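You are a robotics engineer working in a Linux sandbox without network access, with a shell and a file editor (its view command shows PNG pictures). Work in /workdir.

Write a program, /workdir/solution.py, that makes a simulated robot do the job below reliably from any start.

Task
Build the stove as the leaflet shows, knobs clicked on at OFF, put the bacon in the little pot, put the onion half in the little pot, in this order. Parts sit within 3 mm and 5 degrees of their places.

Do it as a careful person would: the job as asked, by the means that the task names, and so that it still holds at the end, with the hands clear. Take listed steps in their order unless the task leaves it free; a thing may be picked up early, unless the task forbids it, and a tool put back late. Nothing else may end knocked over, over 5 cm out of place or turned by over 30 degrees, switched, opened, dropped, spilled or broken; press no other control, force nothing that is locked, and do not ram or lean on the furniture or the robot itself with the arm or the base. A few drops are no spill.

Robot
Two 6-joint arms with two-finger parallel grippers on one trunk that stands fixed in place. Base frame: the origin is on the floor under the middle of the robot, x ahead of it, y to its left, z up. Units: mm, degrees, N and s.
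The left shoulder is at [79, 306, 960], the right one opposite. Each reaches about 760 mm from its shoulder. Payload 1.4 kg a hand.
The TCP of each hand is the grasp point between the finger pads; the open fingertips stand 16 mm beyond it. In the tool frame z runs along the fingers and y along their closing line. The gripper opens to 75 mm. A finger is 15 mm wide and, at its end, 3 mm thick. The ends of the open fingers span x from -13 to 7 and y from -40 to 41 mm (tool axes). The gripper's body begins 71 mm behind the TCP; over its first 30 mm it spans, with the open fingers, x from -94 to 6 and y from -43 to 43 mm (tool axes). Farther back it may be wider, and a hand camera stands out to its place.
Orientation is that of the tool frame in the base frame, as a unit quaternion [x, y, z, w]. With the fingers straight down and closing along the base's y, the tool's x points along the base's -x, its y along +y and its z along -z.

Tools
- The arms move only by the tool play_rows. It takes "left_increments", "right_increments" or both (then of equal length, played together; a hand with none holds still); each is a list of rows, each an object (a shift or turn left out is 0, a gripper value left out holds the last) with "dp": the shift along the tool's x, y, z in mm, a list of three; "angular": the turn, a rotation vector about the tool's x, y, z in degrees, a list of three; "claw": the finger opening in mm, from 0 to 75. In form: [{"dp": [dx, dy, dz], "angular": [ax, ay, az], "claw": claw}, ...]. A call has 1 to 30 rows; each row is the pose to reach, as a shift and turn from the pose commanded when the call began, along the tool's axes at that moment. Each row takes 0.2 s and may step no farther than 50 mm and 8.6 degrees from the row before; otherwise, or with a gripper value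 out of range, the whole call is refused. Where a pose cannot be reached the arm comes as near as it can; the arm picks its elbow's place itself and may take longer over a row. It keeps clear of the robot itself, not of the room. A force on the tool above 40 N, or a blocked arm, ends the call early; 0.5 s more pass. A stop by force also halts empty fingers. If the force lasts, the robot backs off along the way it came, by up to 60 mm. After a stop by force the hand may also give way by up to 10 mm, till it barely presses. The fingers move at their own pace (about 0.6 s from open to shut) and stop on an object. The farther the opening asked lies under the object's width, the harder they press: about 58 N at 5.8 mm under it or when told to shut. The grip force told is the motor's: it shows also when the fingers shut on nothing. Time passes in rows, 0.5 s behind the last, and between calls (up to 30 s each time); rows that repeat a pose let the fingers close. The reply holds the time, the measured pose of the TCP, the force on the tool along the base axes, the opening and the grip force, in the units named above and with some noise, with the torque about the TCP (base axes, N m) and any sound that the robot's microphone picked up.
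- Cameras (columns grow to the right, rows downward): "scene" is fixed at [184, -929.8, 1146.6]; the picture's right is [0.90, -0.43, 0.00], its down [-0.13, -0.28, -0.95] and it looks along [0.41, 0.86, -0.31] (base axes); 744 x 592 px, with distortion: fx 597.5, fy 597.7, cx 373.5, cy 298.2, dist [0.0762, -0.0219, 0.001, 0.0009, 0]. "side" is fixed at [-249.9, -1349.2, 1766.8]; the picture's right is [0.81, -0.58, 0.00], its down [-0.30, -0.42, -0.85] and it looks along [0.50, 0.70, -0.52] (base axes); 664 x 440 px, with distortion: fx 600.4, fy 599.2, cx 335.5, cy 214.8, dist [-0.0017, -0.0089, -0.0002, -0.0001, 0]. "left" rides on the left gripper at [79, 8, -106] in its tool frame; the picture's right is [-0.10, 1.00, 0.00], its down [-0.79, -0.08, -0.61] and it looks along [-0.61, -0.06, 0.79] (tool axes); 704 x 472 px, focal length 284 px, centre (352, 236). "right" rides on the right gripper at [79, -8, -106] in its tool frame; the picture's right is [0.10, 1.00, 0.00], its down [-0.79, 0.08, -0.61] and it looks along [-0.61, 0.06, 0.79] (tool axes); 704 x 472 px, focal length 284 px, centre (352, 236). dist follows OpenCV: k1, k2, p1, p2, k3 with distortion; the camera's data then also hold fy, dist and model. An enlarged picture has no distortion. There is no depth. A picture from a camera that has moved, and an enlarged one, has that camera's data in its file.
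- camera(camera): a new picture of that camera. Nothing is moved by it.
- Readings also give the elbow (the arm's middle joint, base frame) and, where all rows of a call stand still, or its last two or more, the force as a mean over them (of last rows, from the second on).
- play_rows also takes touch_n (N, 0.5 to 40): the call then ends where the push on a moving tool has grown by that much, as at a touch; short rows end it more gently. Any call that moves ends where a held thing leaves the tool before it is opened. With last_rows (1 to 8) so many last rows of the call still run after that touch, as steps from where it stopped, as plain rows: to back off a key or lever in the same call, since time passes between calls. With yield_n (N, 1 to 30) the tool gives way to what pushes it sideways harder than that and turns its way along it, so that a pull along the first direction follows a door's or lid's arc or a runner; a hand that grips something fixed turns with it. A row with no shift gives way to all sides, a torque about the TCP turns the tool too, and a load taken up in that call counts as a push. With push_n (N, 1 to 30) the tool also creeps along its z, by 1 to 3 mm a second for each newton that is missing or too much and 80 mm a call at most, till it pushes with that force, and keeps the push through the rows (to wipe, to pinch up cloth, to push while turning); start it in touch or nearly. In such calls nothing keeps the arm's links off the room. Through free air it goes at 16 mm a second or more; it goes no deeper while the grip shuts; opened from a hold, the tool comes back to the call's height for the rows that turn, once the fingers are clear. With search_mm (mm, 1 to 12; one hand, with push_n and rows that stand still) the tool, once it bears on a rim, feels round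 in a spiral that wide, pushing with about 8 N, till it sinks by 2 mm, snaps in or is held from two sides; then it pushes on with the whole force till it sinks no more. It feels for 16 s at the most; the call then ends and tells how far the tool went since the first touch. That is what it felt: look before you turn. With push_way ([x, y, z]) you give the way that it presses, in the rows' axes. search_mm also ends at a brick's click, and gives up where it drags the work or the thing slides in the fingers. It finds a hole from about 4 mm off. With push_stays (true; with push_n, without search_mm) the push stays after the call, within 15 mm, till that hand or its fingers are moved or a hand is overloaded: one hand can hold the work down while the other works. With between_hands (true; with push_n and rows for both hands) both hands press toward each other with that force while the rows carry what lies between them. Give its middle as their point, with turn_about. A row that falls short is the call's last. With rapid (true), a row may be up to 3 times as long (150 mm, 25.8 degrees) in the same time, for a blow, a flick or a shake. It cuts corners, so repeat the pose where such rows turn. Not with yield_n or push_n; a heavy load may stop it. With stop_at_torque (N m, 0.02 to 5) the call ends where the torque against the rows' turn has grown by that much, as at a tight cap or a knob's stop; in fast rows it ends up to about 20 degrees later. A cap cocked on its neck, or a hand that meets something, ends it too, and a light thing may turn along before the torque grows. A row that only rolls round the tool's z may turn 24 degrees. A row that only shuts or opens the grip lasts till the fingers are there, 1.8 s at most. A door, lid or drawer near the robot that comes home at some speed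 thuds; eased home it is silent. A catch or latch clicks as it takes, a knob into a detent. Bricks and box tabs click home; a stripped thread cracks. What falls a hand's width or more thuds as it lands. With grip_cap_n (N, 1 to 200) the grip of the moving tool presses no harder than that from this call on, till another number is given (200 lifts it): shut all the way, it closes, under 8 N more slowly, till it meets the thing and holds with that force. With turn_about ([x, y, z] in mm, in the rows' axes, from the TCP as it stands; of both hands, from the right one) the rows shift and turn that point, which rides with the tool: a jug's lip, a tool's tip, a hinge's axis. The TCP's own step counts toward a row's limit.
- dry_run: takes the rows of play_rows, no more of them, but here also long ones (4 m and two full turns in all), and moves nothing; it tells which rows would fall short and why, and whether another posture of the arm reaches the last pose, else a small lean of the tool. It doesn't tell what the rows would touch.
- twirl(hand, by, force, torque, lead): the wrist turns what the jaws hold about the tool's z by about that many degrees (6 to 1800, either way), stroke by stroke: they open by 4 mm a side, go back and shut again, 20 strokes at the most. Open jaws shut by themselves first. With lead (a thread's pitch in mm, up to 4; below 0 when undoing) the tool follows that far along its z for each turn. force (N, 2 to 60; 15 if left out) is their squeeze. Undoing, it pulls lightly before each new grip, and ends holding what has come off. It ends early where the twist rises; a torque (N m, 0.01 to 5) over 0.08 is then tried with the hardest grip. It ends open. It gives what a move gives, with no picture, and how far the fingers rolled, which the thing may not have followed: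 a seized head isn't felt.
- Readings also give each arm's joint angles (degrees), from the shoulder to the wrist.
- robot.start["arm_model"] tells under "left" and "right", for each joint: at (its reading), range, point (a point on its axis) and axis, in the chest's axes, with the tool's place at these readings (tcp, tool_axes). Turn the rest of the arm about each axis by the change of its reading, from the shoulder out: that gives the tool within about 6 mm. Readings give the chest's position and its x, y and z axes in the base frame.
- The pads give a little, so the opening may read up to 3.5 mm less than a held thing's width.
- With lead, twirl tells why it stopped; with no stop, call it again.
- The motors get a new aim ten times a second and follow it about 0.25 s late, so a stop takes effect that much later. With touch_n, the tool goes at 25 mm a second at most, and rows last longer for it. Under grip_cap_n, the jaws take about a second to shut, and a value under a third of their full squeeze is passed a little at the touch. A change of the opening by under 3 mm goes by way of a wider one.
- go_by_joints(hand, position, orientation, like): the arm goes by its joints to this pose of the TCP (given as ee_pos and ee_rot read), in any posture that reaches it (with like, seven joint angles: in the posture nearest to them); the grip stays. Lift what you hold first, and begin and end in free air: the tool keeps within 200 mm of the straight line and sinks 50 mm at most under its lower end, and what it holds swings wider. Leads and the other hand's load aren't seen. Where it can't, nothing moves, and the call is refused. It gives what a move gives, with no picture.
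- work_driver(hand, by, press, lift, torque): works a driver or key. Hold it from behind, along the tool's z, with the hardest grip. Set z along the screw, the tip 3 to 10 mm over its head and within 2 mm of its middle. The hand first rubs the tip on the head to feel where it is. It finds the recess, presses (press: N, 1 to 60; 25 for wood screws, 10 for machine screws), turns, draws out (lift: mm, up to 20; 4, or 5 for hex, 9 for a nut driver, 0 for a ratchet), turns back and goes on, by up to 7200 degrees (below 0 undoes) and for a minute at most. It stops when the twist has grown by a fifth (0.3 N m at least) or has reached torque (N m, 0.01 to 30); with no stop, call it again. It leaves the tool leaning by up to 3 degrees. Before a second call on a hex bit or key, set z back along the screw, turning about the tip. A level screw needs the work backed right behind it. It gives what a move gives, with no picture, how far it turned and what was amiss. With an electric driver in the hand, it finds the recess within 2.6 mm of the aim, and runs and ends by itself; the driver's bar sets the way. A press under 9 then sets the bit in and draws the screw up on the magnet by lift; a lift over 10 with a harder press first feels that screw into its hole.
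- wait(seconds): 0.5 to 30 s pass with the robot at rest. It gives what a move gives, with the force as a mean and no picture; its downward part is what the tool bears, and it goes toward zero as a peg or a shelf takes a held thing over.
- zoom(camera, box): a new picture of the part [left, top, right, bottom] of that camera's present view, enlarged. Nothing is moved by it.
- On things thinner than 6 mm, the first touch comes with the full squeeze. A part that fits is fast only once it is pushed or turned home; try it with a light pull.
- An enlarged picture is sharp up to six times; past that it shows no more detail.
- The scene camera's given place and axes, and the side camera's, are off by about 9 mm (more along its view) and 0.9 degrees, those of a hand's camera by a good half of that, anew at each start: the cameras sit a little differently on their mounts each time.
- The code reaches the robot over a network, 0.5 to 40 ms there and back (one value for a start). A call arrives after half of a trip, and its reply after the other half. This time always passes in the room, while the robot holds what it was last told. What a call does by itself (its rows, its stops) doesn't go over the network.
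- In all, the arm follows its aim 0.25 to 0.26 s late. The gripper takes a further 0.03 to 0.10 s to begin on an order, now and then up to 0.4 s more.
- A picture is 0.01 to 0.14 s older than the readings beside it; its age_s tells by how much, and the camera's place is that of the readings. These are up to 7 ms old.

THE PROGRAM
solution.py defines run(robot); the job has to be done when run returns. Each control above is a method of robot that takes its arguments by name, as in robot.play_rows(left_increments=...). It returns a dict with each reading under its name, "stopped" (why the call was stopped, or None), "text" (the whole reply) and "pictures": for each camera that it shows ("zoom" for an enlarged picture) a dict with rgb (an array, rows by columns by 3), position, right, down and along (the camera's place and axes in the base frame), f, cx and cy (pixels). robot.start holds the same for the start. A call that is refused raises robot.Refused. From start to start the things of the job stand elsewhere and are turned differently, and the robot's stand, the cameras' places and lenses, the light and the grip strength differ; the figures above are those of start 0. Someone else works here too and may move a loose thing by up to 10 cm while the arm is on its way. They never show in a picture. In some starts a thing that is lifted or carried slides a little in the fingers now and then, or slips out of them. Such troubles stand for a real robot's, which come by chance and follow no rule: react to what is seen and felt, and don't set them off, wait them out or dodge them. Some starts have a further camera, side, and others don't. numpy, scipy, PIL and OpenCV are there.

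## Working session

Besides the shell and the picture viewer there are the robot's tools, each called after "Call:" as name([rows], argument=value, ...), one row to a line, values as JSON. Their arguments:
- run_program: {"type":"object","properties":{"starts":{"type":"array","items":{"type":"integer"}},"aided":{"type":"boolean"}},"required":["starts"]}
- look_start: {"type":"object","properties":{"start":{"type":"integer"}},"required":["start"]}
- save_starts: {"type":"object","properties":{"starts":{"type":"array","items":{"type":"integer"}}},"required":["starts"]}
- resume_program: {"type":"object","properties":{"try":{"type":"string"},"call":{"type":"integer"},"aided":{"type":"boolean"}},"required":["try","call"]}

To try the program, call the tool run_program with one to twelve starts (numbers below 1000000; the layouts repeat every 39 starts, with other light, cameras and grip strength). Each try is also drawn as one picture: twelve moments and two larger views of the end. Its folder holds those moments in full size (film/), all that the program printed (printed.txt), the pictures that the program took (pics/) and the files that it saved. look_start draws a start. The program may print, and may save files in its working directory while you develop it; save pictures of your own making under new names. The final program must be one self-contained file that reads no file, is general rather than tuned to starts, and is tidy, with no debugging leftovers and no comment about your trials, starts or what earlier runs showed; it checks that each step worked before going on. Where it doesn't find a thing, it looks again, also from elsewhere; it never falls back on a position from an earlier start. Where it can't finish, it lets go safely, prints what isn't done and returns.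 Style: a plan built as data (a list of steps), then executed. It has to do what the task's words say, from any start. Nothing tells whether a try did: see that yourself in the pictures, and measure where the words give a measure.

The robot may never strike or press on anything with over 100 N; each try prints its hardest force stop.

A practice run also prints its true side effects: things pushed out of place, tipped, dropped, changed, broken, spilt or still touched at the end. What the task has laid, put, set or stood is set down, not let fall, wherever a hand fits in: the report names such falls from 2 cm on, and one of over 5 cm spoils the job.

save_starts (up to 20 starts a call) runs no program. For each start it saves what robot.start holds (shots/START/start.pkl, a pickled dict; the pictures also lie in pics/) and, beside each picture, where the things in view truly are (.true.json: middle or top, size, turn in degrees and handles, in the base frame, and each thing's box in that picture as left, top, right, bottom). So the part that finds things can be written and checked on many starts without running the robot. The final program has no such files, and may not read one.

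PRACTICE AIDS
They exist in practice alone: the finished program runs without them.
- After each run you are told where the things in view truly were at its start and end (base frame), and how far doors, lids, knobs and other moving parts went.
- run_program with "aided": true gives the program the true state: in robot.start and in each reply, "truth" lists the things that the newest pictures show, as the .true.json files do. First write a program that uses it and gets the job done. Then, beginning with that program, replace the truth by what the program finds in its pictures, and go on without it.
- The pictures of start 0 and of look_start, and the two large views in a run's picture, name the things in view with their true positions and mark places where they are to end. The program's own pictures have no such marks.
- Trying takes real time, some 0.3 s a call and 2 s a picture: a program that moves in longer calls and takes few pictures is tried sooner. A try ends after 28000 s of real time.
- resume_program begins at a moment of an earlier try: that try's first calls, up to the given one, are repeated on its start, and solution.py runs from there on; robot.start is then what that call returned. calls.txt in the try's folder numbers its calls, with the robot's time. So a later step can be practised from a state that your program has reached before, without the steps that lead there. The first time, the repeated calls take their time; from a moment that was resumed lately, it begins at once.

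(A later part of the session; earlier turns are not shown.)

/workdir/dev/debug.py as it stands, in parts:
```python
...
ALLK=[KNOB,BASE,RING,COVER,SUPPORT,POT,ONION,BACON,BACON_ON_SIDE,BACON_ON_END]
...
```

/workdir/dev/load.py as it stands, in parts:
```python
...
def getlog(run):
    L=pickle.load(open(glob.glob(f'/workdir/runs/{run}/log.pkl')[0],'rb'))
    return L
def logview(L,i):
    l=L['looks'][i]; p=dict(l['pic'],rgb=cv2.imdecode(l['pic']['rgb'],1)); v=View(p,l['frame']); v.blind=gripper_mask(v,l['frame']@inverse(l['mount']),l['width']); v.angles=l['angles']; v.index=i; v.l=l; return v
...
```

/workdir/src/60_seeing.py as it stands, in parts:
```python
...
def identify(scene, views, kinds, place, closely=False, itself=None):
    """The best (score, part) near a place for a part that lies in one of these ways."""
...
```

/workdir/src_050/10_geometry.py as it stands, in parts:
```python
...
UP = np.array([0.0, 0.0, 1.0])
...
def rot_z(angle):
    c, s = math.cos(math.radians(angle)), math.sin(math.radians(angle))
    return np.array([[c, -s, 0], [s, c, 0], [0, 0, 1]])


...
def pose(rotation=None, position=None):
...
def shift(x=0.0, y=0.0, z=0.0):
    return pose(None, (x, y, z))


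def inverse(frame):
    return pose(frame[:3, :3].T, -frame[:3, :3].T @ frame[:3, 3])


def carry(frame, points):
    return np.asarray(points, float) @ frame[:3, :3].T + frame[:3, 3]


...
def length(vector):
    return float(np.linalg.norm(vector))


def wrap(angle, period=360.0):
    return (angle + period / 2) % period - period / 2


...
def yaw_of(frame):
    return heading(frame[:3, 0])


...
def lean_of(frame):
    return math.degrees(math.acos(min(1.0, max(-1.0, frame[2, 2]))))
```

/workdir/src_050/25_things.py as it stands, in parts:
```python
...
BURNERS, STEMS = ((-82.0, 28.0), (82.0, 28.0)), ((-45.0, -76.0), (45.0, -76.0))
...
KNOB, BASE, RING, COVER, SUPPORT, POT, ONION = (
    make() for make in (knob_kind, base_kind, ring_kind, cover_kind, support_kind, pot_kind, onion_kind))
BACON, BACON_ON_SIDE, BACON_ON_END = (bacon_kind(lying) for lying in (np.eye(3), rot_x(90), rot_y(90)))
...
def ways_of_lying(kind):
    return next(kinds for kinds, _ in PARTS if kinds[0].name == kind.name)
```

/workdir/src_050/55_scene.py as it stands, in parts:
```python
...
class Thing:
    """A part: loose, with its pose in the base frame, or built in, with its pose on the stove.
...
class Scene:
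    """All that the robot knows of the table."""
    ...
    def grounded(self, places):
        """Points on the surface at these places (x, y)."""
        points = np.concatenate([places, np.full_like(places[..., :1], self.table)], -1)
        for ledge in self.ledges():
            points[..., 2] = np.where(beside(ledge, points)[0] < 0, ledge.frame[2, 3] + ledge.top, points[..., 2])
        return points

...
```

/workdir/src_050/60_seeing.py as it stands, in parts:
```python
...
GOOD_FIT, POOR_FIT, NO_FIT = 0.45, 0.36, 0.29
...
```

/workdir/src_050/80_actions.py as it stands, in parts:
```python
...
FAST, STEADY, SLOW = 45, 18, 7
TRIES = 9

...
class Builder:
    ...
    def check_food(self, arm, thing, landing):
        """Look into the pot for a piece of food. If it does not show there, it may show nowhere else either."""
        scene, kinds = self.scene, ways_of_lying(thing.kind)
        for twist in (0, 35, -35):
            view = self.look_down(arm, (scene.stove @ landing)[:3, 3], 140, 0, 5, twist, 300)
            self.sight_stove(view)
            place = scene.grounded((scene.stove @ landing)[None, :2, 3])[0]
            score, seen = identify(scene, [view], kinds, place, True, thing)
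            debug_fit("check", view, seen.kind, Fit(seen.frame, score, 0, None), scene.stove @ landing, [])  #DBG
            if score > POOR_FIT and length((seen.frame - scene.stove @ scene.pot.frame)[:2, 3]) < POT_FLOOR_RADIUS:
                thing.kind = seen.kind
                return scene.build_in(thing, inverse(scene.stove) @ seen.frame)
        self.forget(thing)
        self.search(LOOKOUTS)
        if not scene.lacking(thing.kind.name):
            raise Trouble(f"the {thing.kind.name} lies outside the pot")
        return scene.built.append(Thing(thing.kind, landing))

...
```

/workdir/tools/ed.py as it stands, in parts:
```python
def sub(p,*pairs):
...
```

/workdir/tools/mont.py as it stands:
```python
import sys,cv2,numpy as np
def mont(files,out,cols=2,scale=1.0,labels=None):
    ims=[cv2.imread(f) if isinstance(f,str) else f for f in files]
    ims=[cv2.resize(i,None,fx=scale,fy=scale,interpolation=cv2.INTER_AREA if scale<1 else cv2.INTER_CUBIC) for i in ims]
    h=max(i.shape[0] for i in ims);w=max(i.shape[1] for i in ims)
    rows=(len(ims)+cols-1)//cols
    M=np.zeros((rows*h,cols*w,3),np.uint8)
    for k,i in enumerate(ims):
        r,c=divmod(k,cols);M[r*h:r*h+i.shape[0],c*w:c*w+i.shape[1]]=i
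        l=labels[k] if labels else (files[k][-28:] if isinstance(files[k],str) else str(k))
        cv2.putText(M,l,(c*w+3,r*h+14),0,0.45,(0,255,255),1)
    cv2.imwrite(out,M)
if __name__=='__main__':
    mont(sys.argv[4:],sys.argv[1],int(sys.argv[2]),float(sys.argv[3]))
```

```bash
cd /workdir; export OMP_NUM_THREADS=1 OPENBLAS_NUM_THREADS=1; cat src/70_planning.py src/90_run.py; cat > dev/t_food4.py <<'EOF'
"""check_food fits of the bacon against truth, relative to the pot"""
exec(open('/workdir/dev/load.py').read())
R=[]
for d in sorted(sum((glob.glob(f'/workdir/runs/{p}/log.pkl') for p in sys.argv[1:]),[])):
    run=d.split('/')[-2]; L=getlog(run); F=L['fits']
    for n,f in enumerate(F):
        k=ALLK[f['kind']]
        if f['what']!='check' or k.name!='bacon': continue
        T=L['looks'][f['i']]['truth'] or []; P=[t for t in T if t['name']=='bacon' and 'centre' in t]; Q=[t for t in T if t['name']=='little pot']
        pots=[g for g in F[:n] if g['what']=='check' and ALLK[g['kind']] is POT]
        if not P or not Q or not pots: print(run,'no truth',f['score']); continue
        pot=pots[-1]['expected']; st=[t for t in T if t['name']=='table stove'][0]; S=pose(rot_z(st['yaw']),(*st['centre'][:2],792))
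        cal=pot[:3,3]-carry(S,np.r_[BURNERS[1],49.9]); true=np.array(P[0]['centre'])+cal
        e=carry(f['frame'],UP*k.height/2)-true; e0=carry(f['expected'],UP*k.height/2)-true
        R.append(dict(run=run,f=f,true=true,pot=pots[-1]['frame'],potexp=pot,look=L['looks'][f['i']],tl=P[0]['tilt'],yaw=P[0]['yaw']))
        print(run,f['i'],'k',f['kind'],'sc %.2f lean %2.0f true tilt %2d z %d'%(f['score'],lean_of(f['frame']),P[0]['tilt'],P[0]['centre'][2]),'fit err',e.round(0),'landing err',e0.round(0))
pickle.dump(R,open('/tmp/food4.pkl','wb'))
EOF
python dev/t_food4.py '035_*' '038_*' '039_*' '047_*' '048_*' '050_*'
```

```text
# ---------------------------------------------------------------- choosing holds and routes

HOVER, FINGER_GAP = 50.0, 4.0
RELAY_COST, UNSAFE_COST = 9.0, 70.0

# Heights above the pot's floor at which food may be let go where the hand does not fit in, with their costs.
DROPS, LONGEST_FALL = ((4, 0), (9, 1), (14, 3), (18, 7), (25, 26), (32, 32), (39, 40)), 40

# A place for a part: its pose on the stove, the turns that are as good, how high above it the part meets its
# guide, and its cost.
Goal = namedtuple("Goal", "seat turns entry cost")

# One carry. hold is the tool's pose on the part, landing the part's pose on the stove when it is set down.
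Leg = namedtuple("Leg", "cost arm hold width landing entry final")


def crowding(blocks, tools, width):
    """The cost of each tool pose from how near the hand comes to obstacles."""
    free = gaps(blocks, tools, hand_points(width), enough=10.0)
    return (1.5 * np.maximum(3 - free, 0) ** 2 + (10 - free) / 10).sum(0)


def opening(blocks, tool, width):
    """How far to open the fingers round a part, so that they have room on both their sides."""
    least = crowding(blocks, tool[None], width + 2 * FINGER_GAP)
    for gap in (10.0, 8.0, 6.0, 5.0):
        if crowding(blocks, tool[None], width + 3 * gap) < least + 1:
            return min(width + 2 * gap, OPEN)
    return width + 2 * FINGER_GAP


def way_in(tools):
    """The steepest direction along the pads, from which the fingers come down round a part."""
    return unit(UP - tools[..., :3, 1] * tools[..., 2:3, 1])


def posture_costs(arm, tools):
    """The cost of each tool pose from how awkward it is for the arm; endless if out of reach."""
    joints, raised = arm.joints_for(tools), arm.joints_for(shift(z=0.6 * HOVER) @ tools)
    elbow, sway, roll = (joints[..., k] - arm.offsets[k] for k in (2, 4, 5))
    costs = (np.maximum(62 - elbow, elbow - 130).clip(0) / 14) ** 2 + ((sway - 90) / 30) ** 2 + (roll / 70) ** 2
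    for failed in arm.shunned:
        near = np.linalg.norm(tools[:, :3, 3] - failed[:3, 3], axis=1) < 30
        costs += 8 * near * np.exp(6 * ((tools[:, :3, :3] * failed[:3, :3]).sum((1, 2)) - 3))
    lacking = np.maximum(4 - arm.spare(joints), 1 - arm.spare(raised)).clip(0)
    return np.where((arm.spare(joints) > 0) & (lacking < 9), costs + 5 * lacking, np.inf)


def hold_costs(arms, kind, frame, turns, blocks):
    """The cost of each hold on a part that stands at frame and is turned, by turn, arm, azimuth and variant."""
    tools, allowed = frame @ kind.holds.poses, np.isfinite(kind.holds.costs)
    wanted = np.any([np.roll(allowed, angle // AZIMUTHS.step, 0) for angle in turns], 0)
    costs = np.full((len(arms), *wanted.shape), np.inf)
    costs[:, wanted] = [posture_costs(arm, tools[wanted]) for arm in arms]
    for width in np.unique(kind.holds.widths) if blocks else ():
        chosen = (costs.min(0) < 25) & (kind.holds.widths == width)
        near, opened = tools[chosen], width + 2 * FINGER_GAP
        near[:, :3, 3] += 30 * way_in(near)
        costs[:, chosen] += np.maximum(crowding(blocks, tools[chosen], opened), crowding(ROBOT_BLOCKS, near, opened))
        costs[:, ~chosen & (kind.holds.widths == width)] = np.inf
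    return np.array([np.roll(costs, -angle // AZIMUTHS.step, 1) for angle in turns])


def leant(kind, place, lean):
    """The pose of a part that touches down at a place with its top leant towards the robot."""
    rotation = rot_y(-lean)
    height = kind.radius * rotation[2, 0] + kind.height / 2 * rotation[2, 2]
    return pose(rotation, place + height * UP) @ shift(z=-kind.height / 2)


def take_costs(scene, arms, thing):
    """The cost of taking a part where it lies, by arm, azimuth and variant."""
    return hold_costs(arms, thing.kind, thing.frame, [0], scene.blocks(thing))[0] + thing.kind.holds.costs


def put_costs(scene, arms, thing, goals):
    """Pairs of a goal that is worth a thought and the cost of each hold on the part there."""
    blocks, pairs, least = scene.blocks(thing), [], np.inf
    for goal in sorted(goals, key=lambda goal: goal.cost):
        if goal.cost < least + 4:
            put = 2 * hold_costs(arms, thing.kind, scene.stove @ goal.seat, goal.turns, blocks) + goal.cost
            pairs.append((goal, put))
            least = min(least, (put + thing.kind.holds.costs).min())
    return pairs


def rough_cost(scene, arms, thing, goals):
    """About what it will cost to bring a part to one of these goals, in one hold or in two."""
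    take = take_costs(scene, arms, thing)
    put = np.min([costs.min(0) for _, costs in put_costs(scene, arms, thing, goals)], 0)
    return min((take + put).min(), take.min() + RELAY_COST + (put + thing.kind.holds.costs).min(), UNSAFE_COST)


def plan_leg(scene, arms, thing, goals, inertia):
    """The next carry on a part's cheapest way to one of its goals.

    Where no hand can take it there in one hold, it is first set down where it can be taken anew.
    inertia is the cost of a hold that lies far from where its arm is now.
    """
    kind, blocks, take = thing.kind, scene.blocks(thing), take_costs(scene, arms, thing)
    take += [inertia * np.minimum(np.abs(arm.joints_for(thing.frame @ kind.holds.poses) - arm.joints).sum(-1) / 90, 1)
             for arm in arms]

    def cheapest(costs, goal, final):
        which, arm, azimuth, variant = np.unravel_index(np.argmin(costs), costs.shape)
        return Leg(costs.min(), arms[arm], kind.holds.poses[azimuth, variant], kind.holds.widths[variant],
                   goal.seat @ pose(rot_z(goal.turns[which])), goal.entry, final)

    puts = put_costs(scene, arms, thing, goals)
    legs = [cheapest(take + put, goal, True) for goal, put in puts]
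    finish = np.min([put.min(0) for _, put in puts], 0) + kind.holds.costs

    def relay(spot, lean, obstacles):
        seat, turns = leant(kind, spot, lean), range(0, 360 if lean else kind.period or 360, 10)
        there = hold_costs(arms, kind, shift(*spot), turns, obstacles)
        onward = (there + finish).min((1, 2, 3), keepdims=True) + RELAY_COST + lean
        there = hold_costs(arms, kind, seat, turns, obstacles) if lean else there
        return cheapest(take + there + onward, Goal(inverse(scene.stove) @ seat, turns, 0.0, 0.0), False)

    for lean in (0, 20):
        if min(leg.cost for leg in legs) > take.min() + finish.min() + RELAY_COST + lean:
            bounds = sorted(((relay(spot, lean, []).cost, *spot) for spot in scene.free_spots(thing)))
            for bound, *spot in bounds[:25]:
                if bound + 2 < min(leg.cost for leg in legs):
                    legs.append(relay(np.array(spot), lean, blocks))
    return min(legs, key=lambda leg: leg.cost)


def eased_landing(scene, leg):
    """The landing of a part that may have slid or turned in the fingers, put right as far as the hand has room.

    Food keeps its turn and may end a little aside or be let go a little higher. Other parts may only lean.
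    """
    arm, kind, landing = leg.arm, leg.arm.held.kind, scene.stove @ leg.landing
    middle = shift(z=kind.height / 2)
    slid, turned = difference(landing @ leg.hold @ arm.grip @ middle, landing @ middle).reshape(2, 3)
    if leg.final and kind.name in FOOD:
        offs = np.array([np.r_[height * UP + share * slid, turned] for height in range(5) for share in (0, 0.5, 1)])
    else:
        rise = kind.radius * math.sin(math.radians(length(turned[:2])))
        offs = np.outer(np.linspace(0, 1, 4), [0, 0, rise, *turned[:2], 0])
    landings = np.array([nudged(landing @ middle, off) @ inverse(middle) for off in offs])
    costs = crowding(scene.blocks(arm.held), shift(z=-1) @ landings @ inverse(arm.grip), arm.width + 2 * FINGER_GAP)
    return landings[np.argmin(costs + offs ** 2 @ [0.3, 0.3, 0.5, 0.15, 0.15, 0])]


def goals_over(scene, kind, place, cost=0.0):
    """The goals for a piece of food over a place, given from the pot's middle; low and level ones cost least."""
    floor, goals = carry(scene.stove @ scene.pot.frame, POT_FLOOR * UP), []
    for (drop, fall_cost), lean in itertools.product(DROPS, (0, 18, 36)):
        seat = leant(kind, floor + place + drop * UP, lean)
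        if carry(seat, UP * kind.height / 2)[2] - kind.height / 2 - floor[2] < LONGEST_FALL:
            entry = POT.height - POT_FLOOR - drop
            goals.append(Goal(inverse(scene.stove) @ seat, ALL_ROUND, entry, cost + fall_cost + lean / 2.5))
    return goals


def goals_in_pot(scene, arms, kind):
    """The goals for a piece of food. It keeps off the other piece, or leaves a place that is easy to reach for it."""
    def by_wall(food):
        return circle(POT_FLOOR_RADIUS - food.radius - 4, 0)

    def is_other(food):
        return food.name in FOOD and food.name != kind.name

    def with_other(place, food, there, cost):
        return cost + max(food.radius + kind.radius + 1 - length((there - place)[:2]), 0) ** 2 / 2

    middle = (scene.stove @ scene.pot.frame)[:3, 3]
    inside = [(food, frame[:3, 3] - middle, 0.0) for food, frame in scene.things(*scene.loose) if is_other(food)]
    to_come = [(thing.kind, there, rough_cost(scene, arms, thing, goals_over(scene, thing.kind, there)))
               for thing in scene.loose if is_other(thing.kind) for there in by_wall(thing.kind)]
    places = np.vstack([by_wall(kind), circle(19, 0)[:12 * len(inside)]])
    costs = [min((with_other(place, *other) for other in inside + to_come), default=0.0) for place in places]
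    return [goal for place, cost in zip(places, costs) for goal in goals_over(scene, kind, place, cost - min(costs))]


def goals_of(scene, arms, step, kind):
    if step.seat is None:
        return goals_in_pot(scene, arms, kind)
    return [Goal(step.seat, range(0, 360, kind.period or 10), step.entry, 0.0)]


def leg_for(scene, arms, thing, step, inertia):
    """The next carry of a part in a step. If it leans so that no hand can take it squarely, it counts as level."""
    leg = plan_leg(scene, arms, thing, goals_of(scene, arms, step, thing.kind), inertia)
    if leg.cost > UNSAFE_COST and 1 < lean_of(thing.frame) < 16:
        thing.frame = levelled(thing.frame)
        return leg_for(scene, arms, thing, step, inertia)
    return leg


# ---------------------------------------------------------------- the plan

# seat is the part's pose on the stove (None: in the pot); entry is how high above it the part meets its guide.
# A step marked again looks at a part that is in its place already, and sets it anew only if it has shifted.
Step = namedtuple("Step", "words name seat entry again", defaults=(False,))

PLAN = [
    Step("click the left knob on at OFF", KNOB.name, shift(*STEMS[0], 3.3), 12.7),
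    Step("click the right knob on at OFF", KNOB.name, shift(*STEMS[1], 3.3), 12.7),
    Step("put an alloy base on the left tube", BASE.name, shift(*BURNERS[0], 5.0), 14.2),
    Step("put an alloy base on the right tube", BASE.name, shift(*BURNERS[1], 5.0), 14.2),
    Step("put a brass ring on the left base", RING.name, shift(*BURNERS[0], 16.6), 6.6),
    Step("put a brass ring on the right base", RING.name, shift(*BURNERS[1], 16.6), 6.6),
    Step("put a black cover on the left ring", COVER.name, shift(*BURNERS[0], 23.8), 4.5),
    Step("put a black cover on the right ring", COVER.name, shift(*BURNERS[1], 23.8), 4.5),
    Step("put a pan support round the left burner", SUPPORT.name, shift(*BURNERS[0], 0.0), 4.9),
    Step("put a pan support round the right burner", SUPPORT.name, shift(*BURNERS[1], 0.0), 4.9),
    Step("put the little pot on the right support", POT.name, shift(*BURNERS[1], 49.9), 0.0),
    Step("put the bacon in the little pot", BACON.name, None, 0.0),
    Step("put the onion half in the little pot", ONION.name, None, 0.0),
    Step("see that the little pot still sits right", POT.name, shift(*BURNERS[1], 49.9), 0.0, True),
]


def run(robot):
    robot = debug_start(robot)  #DBG
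    builder, done = Builder(robot), 0
    if builder.persist(builder.survey):
        while done < len(PLAN) and builder.persist(builder.work_on, PLAN[done]):
            done += 1
    builder.persist(builder.retire)
    for step in PLAN[done:]:
        print("not done:", step.words)
035_start117 76 k 7 sc 0.58 lean  9 true tilt  0 z 859 fit err [-2.  0.  4.] landing err [ 0. -1. 16.]
035_start156 66 k 7 sc 0.59 lean  1 true tilt  0 z 859 fit err [ 5.  1. -4.] landing err [-0. -1. 16.]
035_start79 65 k 7 sc 0.60 lean  1 true tilt  0 z 859 fit err [ 1.  3. -1.] landing err [ 0. -1.  4.]
035_start80 72 k 7 sc 0.71 lean  0 true tilt  0 z 859 fit err [-1.  1. -1.] landing err [-2.  2.  4.]
035_start82 60 k 7 sc 0.72 lean  1 true tilt  0 z 859 fit err [ 3. -1. -2.] landing err [ 4. -1.  4.]
035_start84 62 k 9 sc 0.62 lean 34 true tilt  0 z 859 fit err [-2.  6.  2.] landing err [-2.  3. 10.]
035_start85 59 k 7 sc 0.54 lean  1 true tilt  0 z 859 fit err [ 1.  0. -1.] landing err [1. 1. 4.]
035_start87 52 k 7 sc 0.67 lean  1 true tilt  0 z 859 fit err [ 1. -1. -3.] landing err [-0. -0.  4.]
035_start88 56 k 7 sc 0.68 lean  0 true tilt  0 z 859 fit err [ 1. -0. -1.] landing err [1. 1. 4.]
035_start92 63 k 9 sc 0.63 lean 34 true tilt  0 z 859 fit err [ 7.  0. -4.] landing err [ 1.  0. 10.]
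038_start162 60 k 8 sc 0.78 lean 37 true tilt  0 z 859 fit err [ 21.  -8. -12.] landing err [19. -9.  6.]
038_start167 68 k 7 sc 0.64 lean  1 true tilt  0 z 859 fit err [ 0. -2. -1.] landing err [-2.  0.  5.]
038_start170 51 k 9 sc 0.71 lean 41 true tilt  0 z 859 fit err [ 8.  1. -5.] landing err [ 9. -3. 10.]
038_start185 85 k 9 sc 0.58 lean 31 true tilt  0 z 859 fit err [ 2.  2. -0.] landing err [-2.  1. 22.]
038_start192 62 k 7 sc 0.69 lean  0 true tilt  0 z 859 fit err [ 1. -0. -1.] landing err [-3. -0.  9.]
038_start194 55 k 7 sc 0.69 lean  0 true tilt  0 z 859 fit err [-0. -0. -1.] landing err [-5.  1.  4.]
038_start196 57 k 7 sc 0.52 lean  3 true tilt  0 z 859 fit err [ 3.  2. -1.] landing err [4. 3. 4.]
038_start199 55 k 8 sc 0.69 lean 35 true tilt  0 z 859 fit err [ 27.  -8. -12.] landing err [ 7. -2.  6.]
039_start158 74 k 7 sc 0.80 lean  0 true tilt  0 z 859 fit err [-1.  1. -1.] landing err [-2.  1.  4.]
039_start162 81 k 9 sc 0.62 lean 33 true tilt  0 z 859 fit err [10.  1. -6.] landing err [-4.  2. 10.]
039_start170 61 k 7 sc 0.71 lean  1 true tilt  0 z 859 fit err [ 2. -2. -2.] landing err [ 1. -1.  4.]
039_start185 66 k 7 sc 0.58 lean  1 true tilt  0 z 859 fit err [ 1.  1. -1.] landing err [ 1.  1. 16.]
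039_start195 79 k 8 sc 0.71 lean 30 true tilt  0 z 859 fit err [ 8.  5. -3.] landing err [-1.  0. 18.]
039_start196 76 k 7 sc 0.60 lean  1 true tilt  0 z 859 fit err [ 1.  1. -1.] landing err [5. 4. 4.]
039_start197 87 k 7 sc 0.72 lean  0 true tilt  0 z 859 fit err [-0.  2. -0.] landing err [-0.  1.  5.]
039_start199 65 k 7 sc 0.66 lean  0 true tilt  0 z 859 fit err [ 1. -1. -1.] landing err [2. 1. 5.]
047_start339 52 k 7 sc 0.66 lean  1 true tilt  0 z 859 fit err [ 0. -0. -1.] landing err [14.  5.  4.]
047_start355 62 k 7 sc 0.69 lean  0 true tilt  0 z 859 fit err [ 2. -1. -1.] landing err [ 2. -1.  4.]
047_start356 53 k 8 sc 0.73 lean  5 true tilt 90 z 861 fit err [ 11.  -4. -13.] landing err [14. -4.  4.]
047_start357 66 k 9 sc 0.66 lean 31 true tilt  0 z 859 fit err [ 8.  2. -5.] landing err [-2. -2. 10.]
047_start365 55 k 7 sc 0.69 lean  1 true tilt  0 z 859 fit err [ 2. -1. -2.] landing err [ 1. -2.  4.]
047_start392 79 k 7 sc 0.66 lean  0 true tilt  0 z 859 fit err [-1.  2. -0.] landing err [-1.  2.  4.]
048_start429 61 k 7 sc 0.64 lean  1 true tilt  0 z 859 fit err [ 4.  1. -3.] landing err [ 0. -0. 16.]
048_start431 67 k 7 sc 0.67 lean  0 true tilt  0 z 859 fit err [-0.  2. -1.] landing err [-2.  2.  4.]
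048_start432 55 k 7 sc 0.72 lean  1 true tilt  0 z 859 fit err [ 1. -1. -1.] landing err [ 0. -0.  4.]
048_start433 55 k 7 sc 0.66 lean  0 true tilt  0 z 859 fit err [ 2. -1. -1.] landing err [ 2. -1.  4.]
048_start434 55 k 9 sc 0.58 lean 17 true tilt 90 z 861 fit err [ 11.  -5. -12.] landing err [ 3. -0.  8.]
048_start435 62 k 9 sc 0.69 lean 36 true tilt  0 z 859 fit err [ 8.  0. -6.] landing err [ 1.  0. 10.]
048_start444 59 k 7 sc 0.70 lean  1 true tilt  0 z 859 fit err [-0. -0. -1.] landing err [-1. -1.  4.]
048_start447 57 k 7 sc 0.72 lean  1 true tilt  0 z 859 fit err [ 1. -1. -1.] landing err [ 5. -3.  4.]
048_start456 53 k 7 sc 0.64 lean  1 true tilt  0 z 859 fit err [ 1. -0. -1.] landing err [9. 3. 4.]
048_start458 59 k 8 sc 0.69 lean 31 true tilt  0 z 859 fit err [ 29.  13. -12.] landing err [ 3.  3. 13.]
050_start468 127 k 9 sc 0.75 lean 34 true tilt  0 z 859 fit err [ 9.  4. -5.] landing err [-4. -5. 30.]
050_start469 59 k 7 sc 0.68 lean  1 true tilt  0 z 859 fit err [ 1.  0. -1.] landing err [ 2. -2.  4.]
050_start472 54 k 9 sc 0.86 lean 43 true tilt  0 z 859 fit err [ 9. -3. -4.] landing err [ 1.  1. 20.]
050_start474 59 k 7 sc 0.57 lean  1 true tilt  0 z 859 fit err [ 2.  1. -2.] landing err [4. 3. 9.]
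050_start481 70 k 7 sc 0.65 lean  0 true tilt  0 z 859 fit err [-4.  3.  1.] landing err [ 1. -2.  5.]
050_start482 52 k 7 sc 0.67 lean  1 true tilt  0 z 859 fit err [ 2. -1. -2.] landing err [ 11. -22.   4.]
050_start491 55 k 7 sc 0.73 lean  1 true tilt  0 z 859 fit err [ 2.  2. -3.] landing err [0. 3. 9.]
050_start492 54 k 7 sc 0.87 lean  0 true tilt  0 z 859 fit err [-0. -0. -0.] landing err [ 3.  1. 15.]
050_start494 59 k 7 sc 0.76 lean  1 true tilt  0 z 859 fit err [ 2. -1. -2.] landing err [ 5. -1.  4.]
050_start495 61 k 7 sc 0.76 lean  0 true tilt  0 z 859 fit err [-2. -1.  0.] landing err [ 1.  1. 19.]
050_start497 63 k 8 sc 0.50 lean 22 true tilt  0 z 859 fit err [ -9. -12.  -3.] landing err [-5. -3. 27.]
050_start504 54 k 7 sc 0.74 lean  1 true tilt  0 z 859 fit err [ 2.  0. -2.] landing err [2. 2. 9.]
```

```bash
cd /workdir; export OMP_NUM_THREADS=1 OPENBLAS_NUM_THREADS=1; cat > dev/t_food5.py <<'EOF'
exec(open('/workdir/dev/load.py').read())
R=pickle.load(open('/tmp/food4.pkl','rb'))
class Cal: pass
E=[]
for r in R:
    f=r['f']; v=logview(dict(looks=[r['look']]),0); v.frame=f['view']
    T=r['look']['truth']; st=[t for t in T if t['name']=='table stove'][0]
    S=min((r['potexp']@pose(rot_z(a))@shift(-82,-28,-49.9) for a in (0,180)),key=lambda s:abs(wrap(yaw_of(s)-st['yaw'])))
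    cal=Cal(); cal.stove=S; sc=Scene(cal)
    sc.built=[Thing(SUPPORT,shift(82,28,0)),Thing(POT,inverse(S)@r['potexp'])]
    place=sc.grounded(f['expected'][None,:2,3])[0]; kinds=ways_of_lying(BACON)
    out=[]
    for k in kinds:
        s,t=identify(sc,[v],(k,),place)
        out.append((s,carry(t.frame,UP*t.kind.height/2)-r['true']))
    b=max(range(3),key=lambda i:out[i][0]); old=carry(f['frame'],UP*ALLK[f['kind']].height/2)-r['true']
    e0=carry(f['expected'],UP*13)-r['true']
    E.append([length(out[b][1][:2]),length(old[:2]),length(e0[:2])])
    print(r['run'],r['tl'],'scores',np.array([o[0] for o in out]),'best',b,out[b][1].round(0),'old %.2f'%f['score'],old.round(0))
E=np.array(E); print('rms',np.sqrt((E**2).mean(0)),'>6',(E>6).sum(0))
EOF
python dev/t_food5.py
```

```text
035_start117 0 scores [0.54 0.47 0.39] best 0 [ 1.  2. -1.] old 0.58 [-2.  0.  4.]
035_start156 0 scores [0.57 0.28 0.31] best 0 [ 3.  0. -2.] old 0.59 [ 5.  1. -4.]
035_start79 0 scores [0.52 0.37 0.36] best 0 [1. 1. 0.] old 0.60 [ 1.  3. -1.]
035_start80 0 scores [0.71 0.3  0.41] best 0 [-1.  1. -1.] old 0.71 [-1.  1. -1.]
035_start82 0 scores [0.73 0.45 0.53] best 0 [ 3. -1. -2.] old 0.72 [ 3. -1. -2.]
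035_start84 0 scores [0.61 0.48 0.43] best 0 [ 2. -1. -2.] old 0.62 [-2.  6.  2.]
035_start85 0 scores [0.56 0.43 0.3 ] best 0 [ 1. -0. -1.] old 0.54 [ 1.  0. -1.]
035_start87 0 scores [0.67 0.46 0.42] best 0 [ 1. -1. -3.] old 0.67 [ 1. -1. -3.]
035_start88 0 scores [0.66 0.27 0.45] best 0 [ 1. -0. -1.] old 0.68 [ 1. -0. -1.]
035_start92 0 scores [0.63 0.45 0.42] best 0 [ 2. -2. -2.] old 0.63 [ 7.  0. -4.]
038_start162 0 scores [0.73 0.38 0.37] best 0 [ 2. -1. -2.] old 0.78 [ 21.  -8. -12.]
038_start167 0 scores [0.65 0.49 0.36] best 0 [ 0. -2. -1.] old 0.64 [ 0. -2. -1.]
038_start170 0 scores [0.68 0.46 0.44] best 0 [ 2. -1. -2.] old 0.71 [ 8.  1. -5.]
038_start185 0 scores [0.52 0.41 0.42] best 0 [ 1.  0. -1.] old 0.58 [ 2.  2. -0.]
038_start192 0 scores [0.68 0.46 0.31] best 0 [ 1. -0. -1.] old 0.69 [ 1. -0. -1.]
038_start194 0 scores [0.69 0.38 0.37] best 0 [-0. -0. -1.] old 0.69 [-0. -0. -1.]
038_start196 0 scores [0.52 0.31 0.36] best 0 [ 2.  2. -1.] old 0.52 [ 3.  2. -1.]
038_start199 0 scores [0.69 0.4  0.49] best 0 [ 2. -2. -1.] old 0.69 [ 27.  -8. -12.]
039_start158 0 scores [0.8  0.4  0.54] best 0 [-1.  1. -1.] old 0.80 [-1.  1. -1.]
039_start162 0 scores [0.62 0.52 0.44] best 0 [ 3. -2. -2.] old 0.62 [10.  1. -6.]
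039_start170 0 scores [0.69 0.46 0.46] best 0 [ 2. -2. -2.] old 0.71 [ 2. -2. -2.]
039_start185 0 scores [0.58 0.39 0.41] best 0 [ 2.  1. -2.] old 0.58 [ 1.  1. -1.]
039_start195 0 scores [0.59 0.43 0.44] best 0 [-10.  -0.   1.] old 0.71 [ 8.  5. -3.]
039_start196 0 scores [0.57 0.3  0.34] best 0 [ 0.  1. -1.] old 0.60 [ 1.  1. -1.]
039_start197 0 scores [0.71 0.32 0.45] best 0 [-0.  2. -1.] old 0.72 [-0.  2. -0.]
039_start199 0 scores [0.66 0.44 0.44] best 0 [ 2. -1. -1.] old 0.66 [ 1. -1. -1.]
047_start339 0 scores [0.67 0.36 0.39] best 0 [ 0.  0. -1.] old 0.66 [ 0. -0. -1.]
047_start355 0 scores [0.68 0.41 0.47] best 0 [ 1. -1. -1.] old 0.69 [ 2. -1. -1.]
047_start356 90 scores [0.37 0.54 0.58] best 2 [-3. -1.  3.] old 0.73 [ 11.  -4. -13.]
047_start357 0 scores [0.64 0.48 0.42] best 0 [ 2. -1. -1.] old 0.66 [ 8.  2. -5.]
047_start365 0 scores [0.7  0.47 0.44] best 0 [ 2. -1. -2.] old 0.69 [ 2. -1. -2.]
047_start392 0 scores [0.65 0.29 0.44] best 0 [-1.  2. -0.] old 0.66 [-1.  2. -0.]
048_start429 0 scores [0.64 0.35 0.35] best 0 [ 4.  1. -3.] old 0.64 [ 4.  1. -3.]
048_start431 0 scores [0.67 0.3  0.39] best 0 [-0.  2. -1.] old 0.67 [-0.  2. -1.]
048_start432 0 scores [0.72 0.44 0.33] best 0 [ 1. -1. -2.] old 0.72 [ 1. -1. -1.]
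048_start433 0 scores [0.66 0.35 0.4 ] best 0 [ 1. -0. -1.] old 0.66 [ 2. -1. -1.]
048_start434 90 scores [0.43 0.57 0.52] best 1 [ 1.  0. -2.] old 0.58 [ 11.  -5. -12.]
048_start435 0 scores [0.64 0.44 0.44] best 0 [ 2. -1. -2.] old 0.69 [ 8.  0. -6.]
048_start444 0 scores [0.69 0.38 0.44] best 0 [-0. -0. -1.] old 0.70 [-0. -0. -1.]
048_start447 0 scores [0.72 0.38 0.32] best 0 [ 1. -1. -1.] old 0.72 [ 1. -1. -1.]
048_start456 0 scores [0.63 0.38 0.41] best 0 [ 1. -0. -1.] old 0.64 [ 1. -0. -1.]
048_start458 0 scores [0.52 0.46 0.43] best 0 [ 2.  1. -2.] old 0.69 [ 29.  13. -12.]
050_start468 0 scores [0.64 0.42 0.39] best 0 [-2. -2.  0.] old 0.75 [ 9.  4. -5.]
050_start469 0 scores [0.68 0.31 0.28] best 0 [ 1.  0. -1.] old 0.68 [ 1.  0. -1.]
050_start472 0 scores [0.83 0.44 0.37] best 0 [-1. -1.  0.] old 0.86 [ 9. -3. -4.]
050_start474 0 scores [0.56 0.35 0.32] best 0 [ 2.  1. -2.] old 0.57 [ 2.  1. -2.]
050_start481 0 scores [0.66 0.43 0.44] best 0 [-4.  3.  0.] old 0.65 [-4.  3.  1.]
050_start482 0 scores [0.71 0.25 0.24] best 0 [ 2. -1. -2.] old 0.67 [ 2. -1. -2.]
050_start491 0 scores [0.73 0.32 0.27] best 0 [ 2.  2. -3.] old 0.73 [ 2.  2. -3.]
050_start492 0 scores [0.88 0.39 0.41] best 0 [-0. -0. -0.] old 0.87 [-0. -0. -0.]
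050_start494 0 scores [0.76 0.22 0.27] best 0 [ 2. -1. -2.] old 0.76 [ 2. -1. -2.]
050_start495 0 scores [0.71 0.53 0.6 ] best 0 [-1. -1. -0.] old 0.76 [-2. -1.  0.]
050_start497 0 scores [0.46 0.41 0.39] best 0 [-2. -3.  0.] old 0.50 [ -9. -12.  -3.]
050_start504 0 scores [0.74 0.38 0.28] best 0 [ 2.  0. -2.] old 0.74 [ 2.  0. -2.]
rms [2.5  8.18 6.2 ] >6 [ 1 15  9]
```

```bash
cd /workdir/tools && python - <<'EOF'
from ed import sub
sub('80_actions.py',
('''            score, seen = identify(scene, [view], kinds, place, True, thing)
''','''            score, seen = identify(scene, [view], kinds, place, itself=thing)
            if score < GOOD_FIT:
                score, seen = identify(scene, [view], kinds, place, closely=True, itself=thing)
'''),
('TRIES = 9','TRIES = 12'))
EOF
cd ..; python tools/build.py; rm -rf src_051; cp -r src src_051; ls runs | tail -3; df -h /workdir | tail -1
```

```text
2304 lines
050_start495
050_start497
050_start504
/dev/vda        252G   14G   68G  17% /
```

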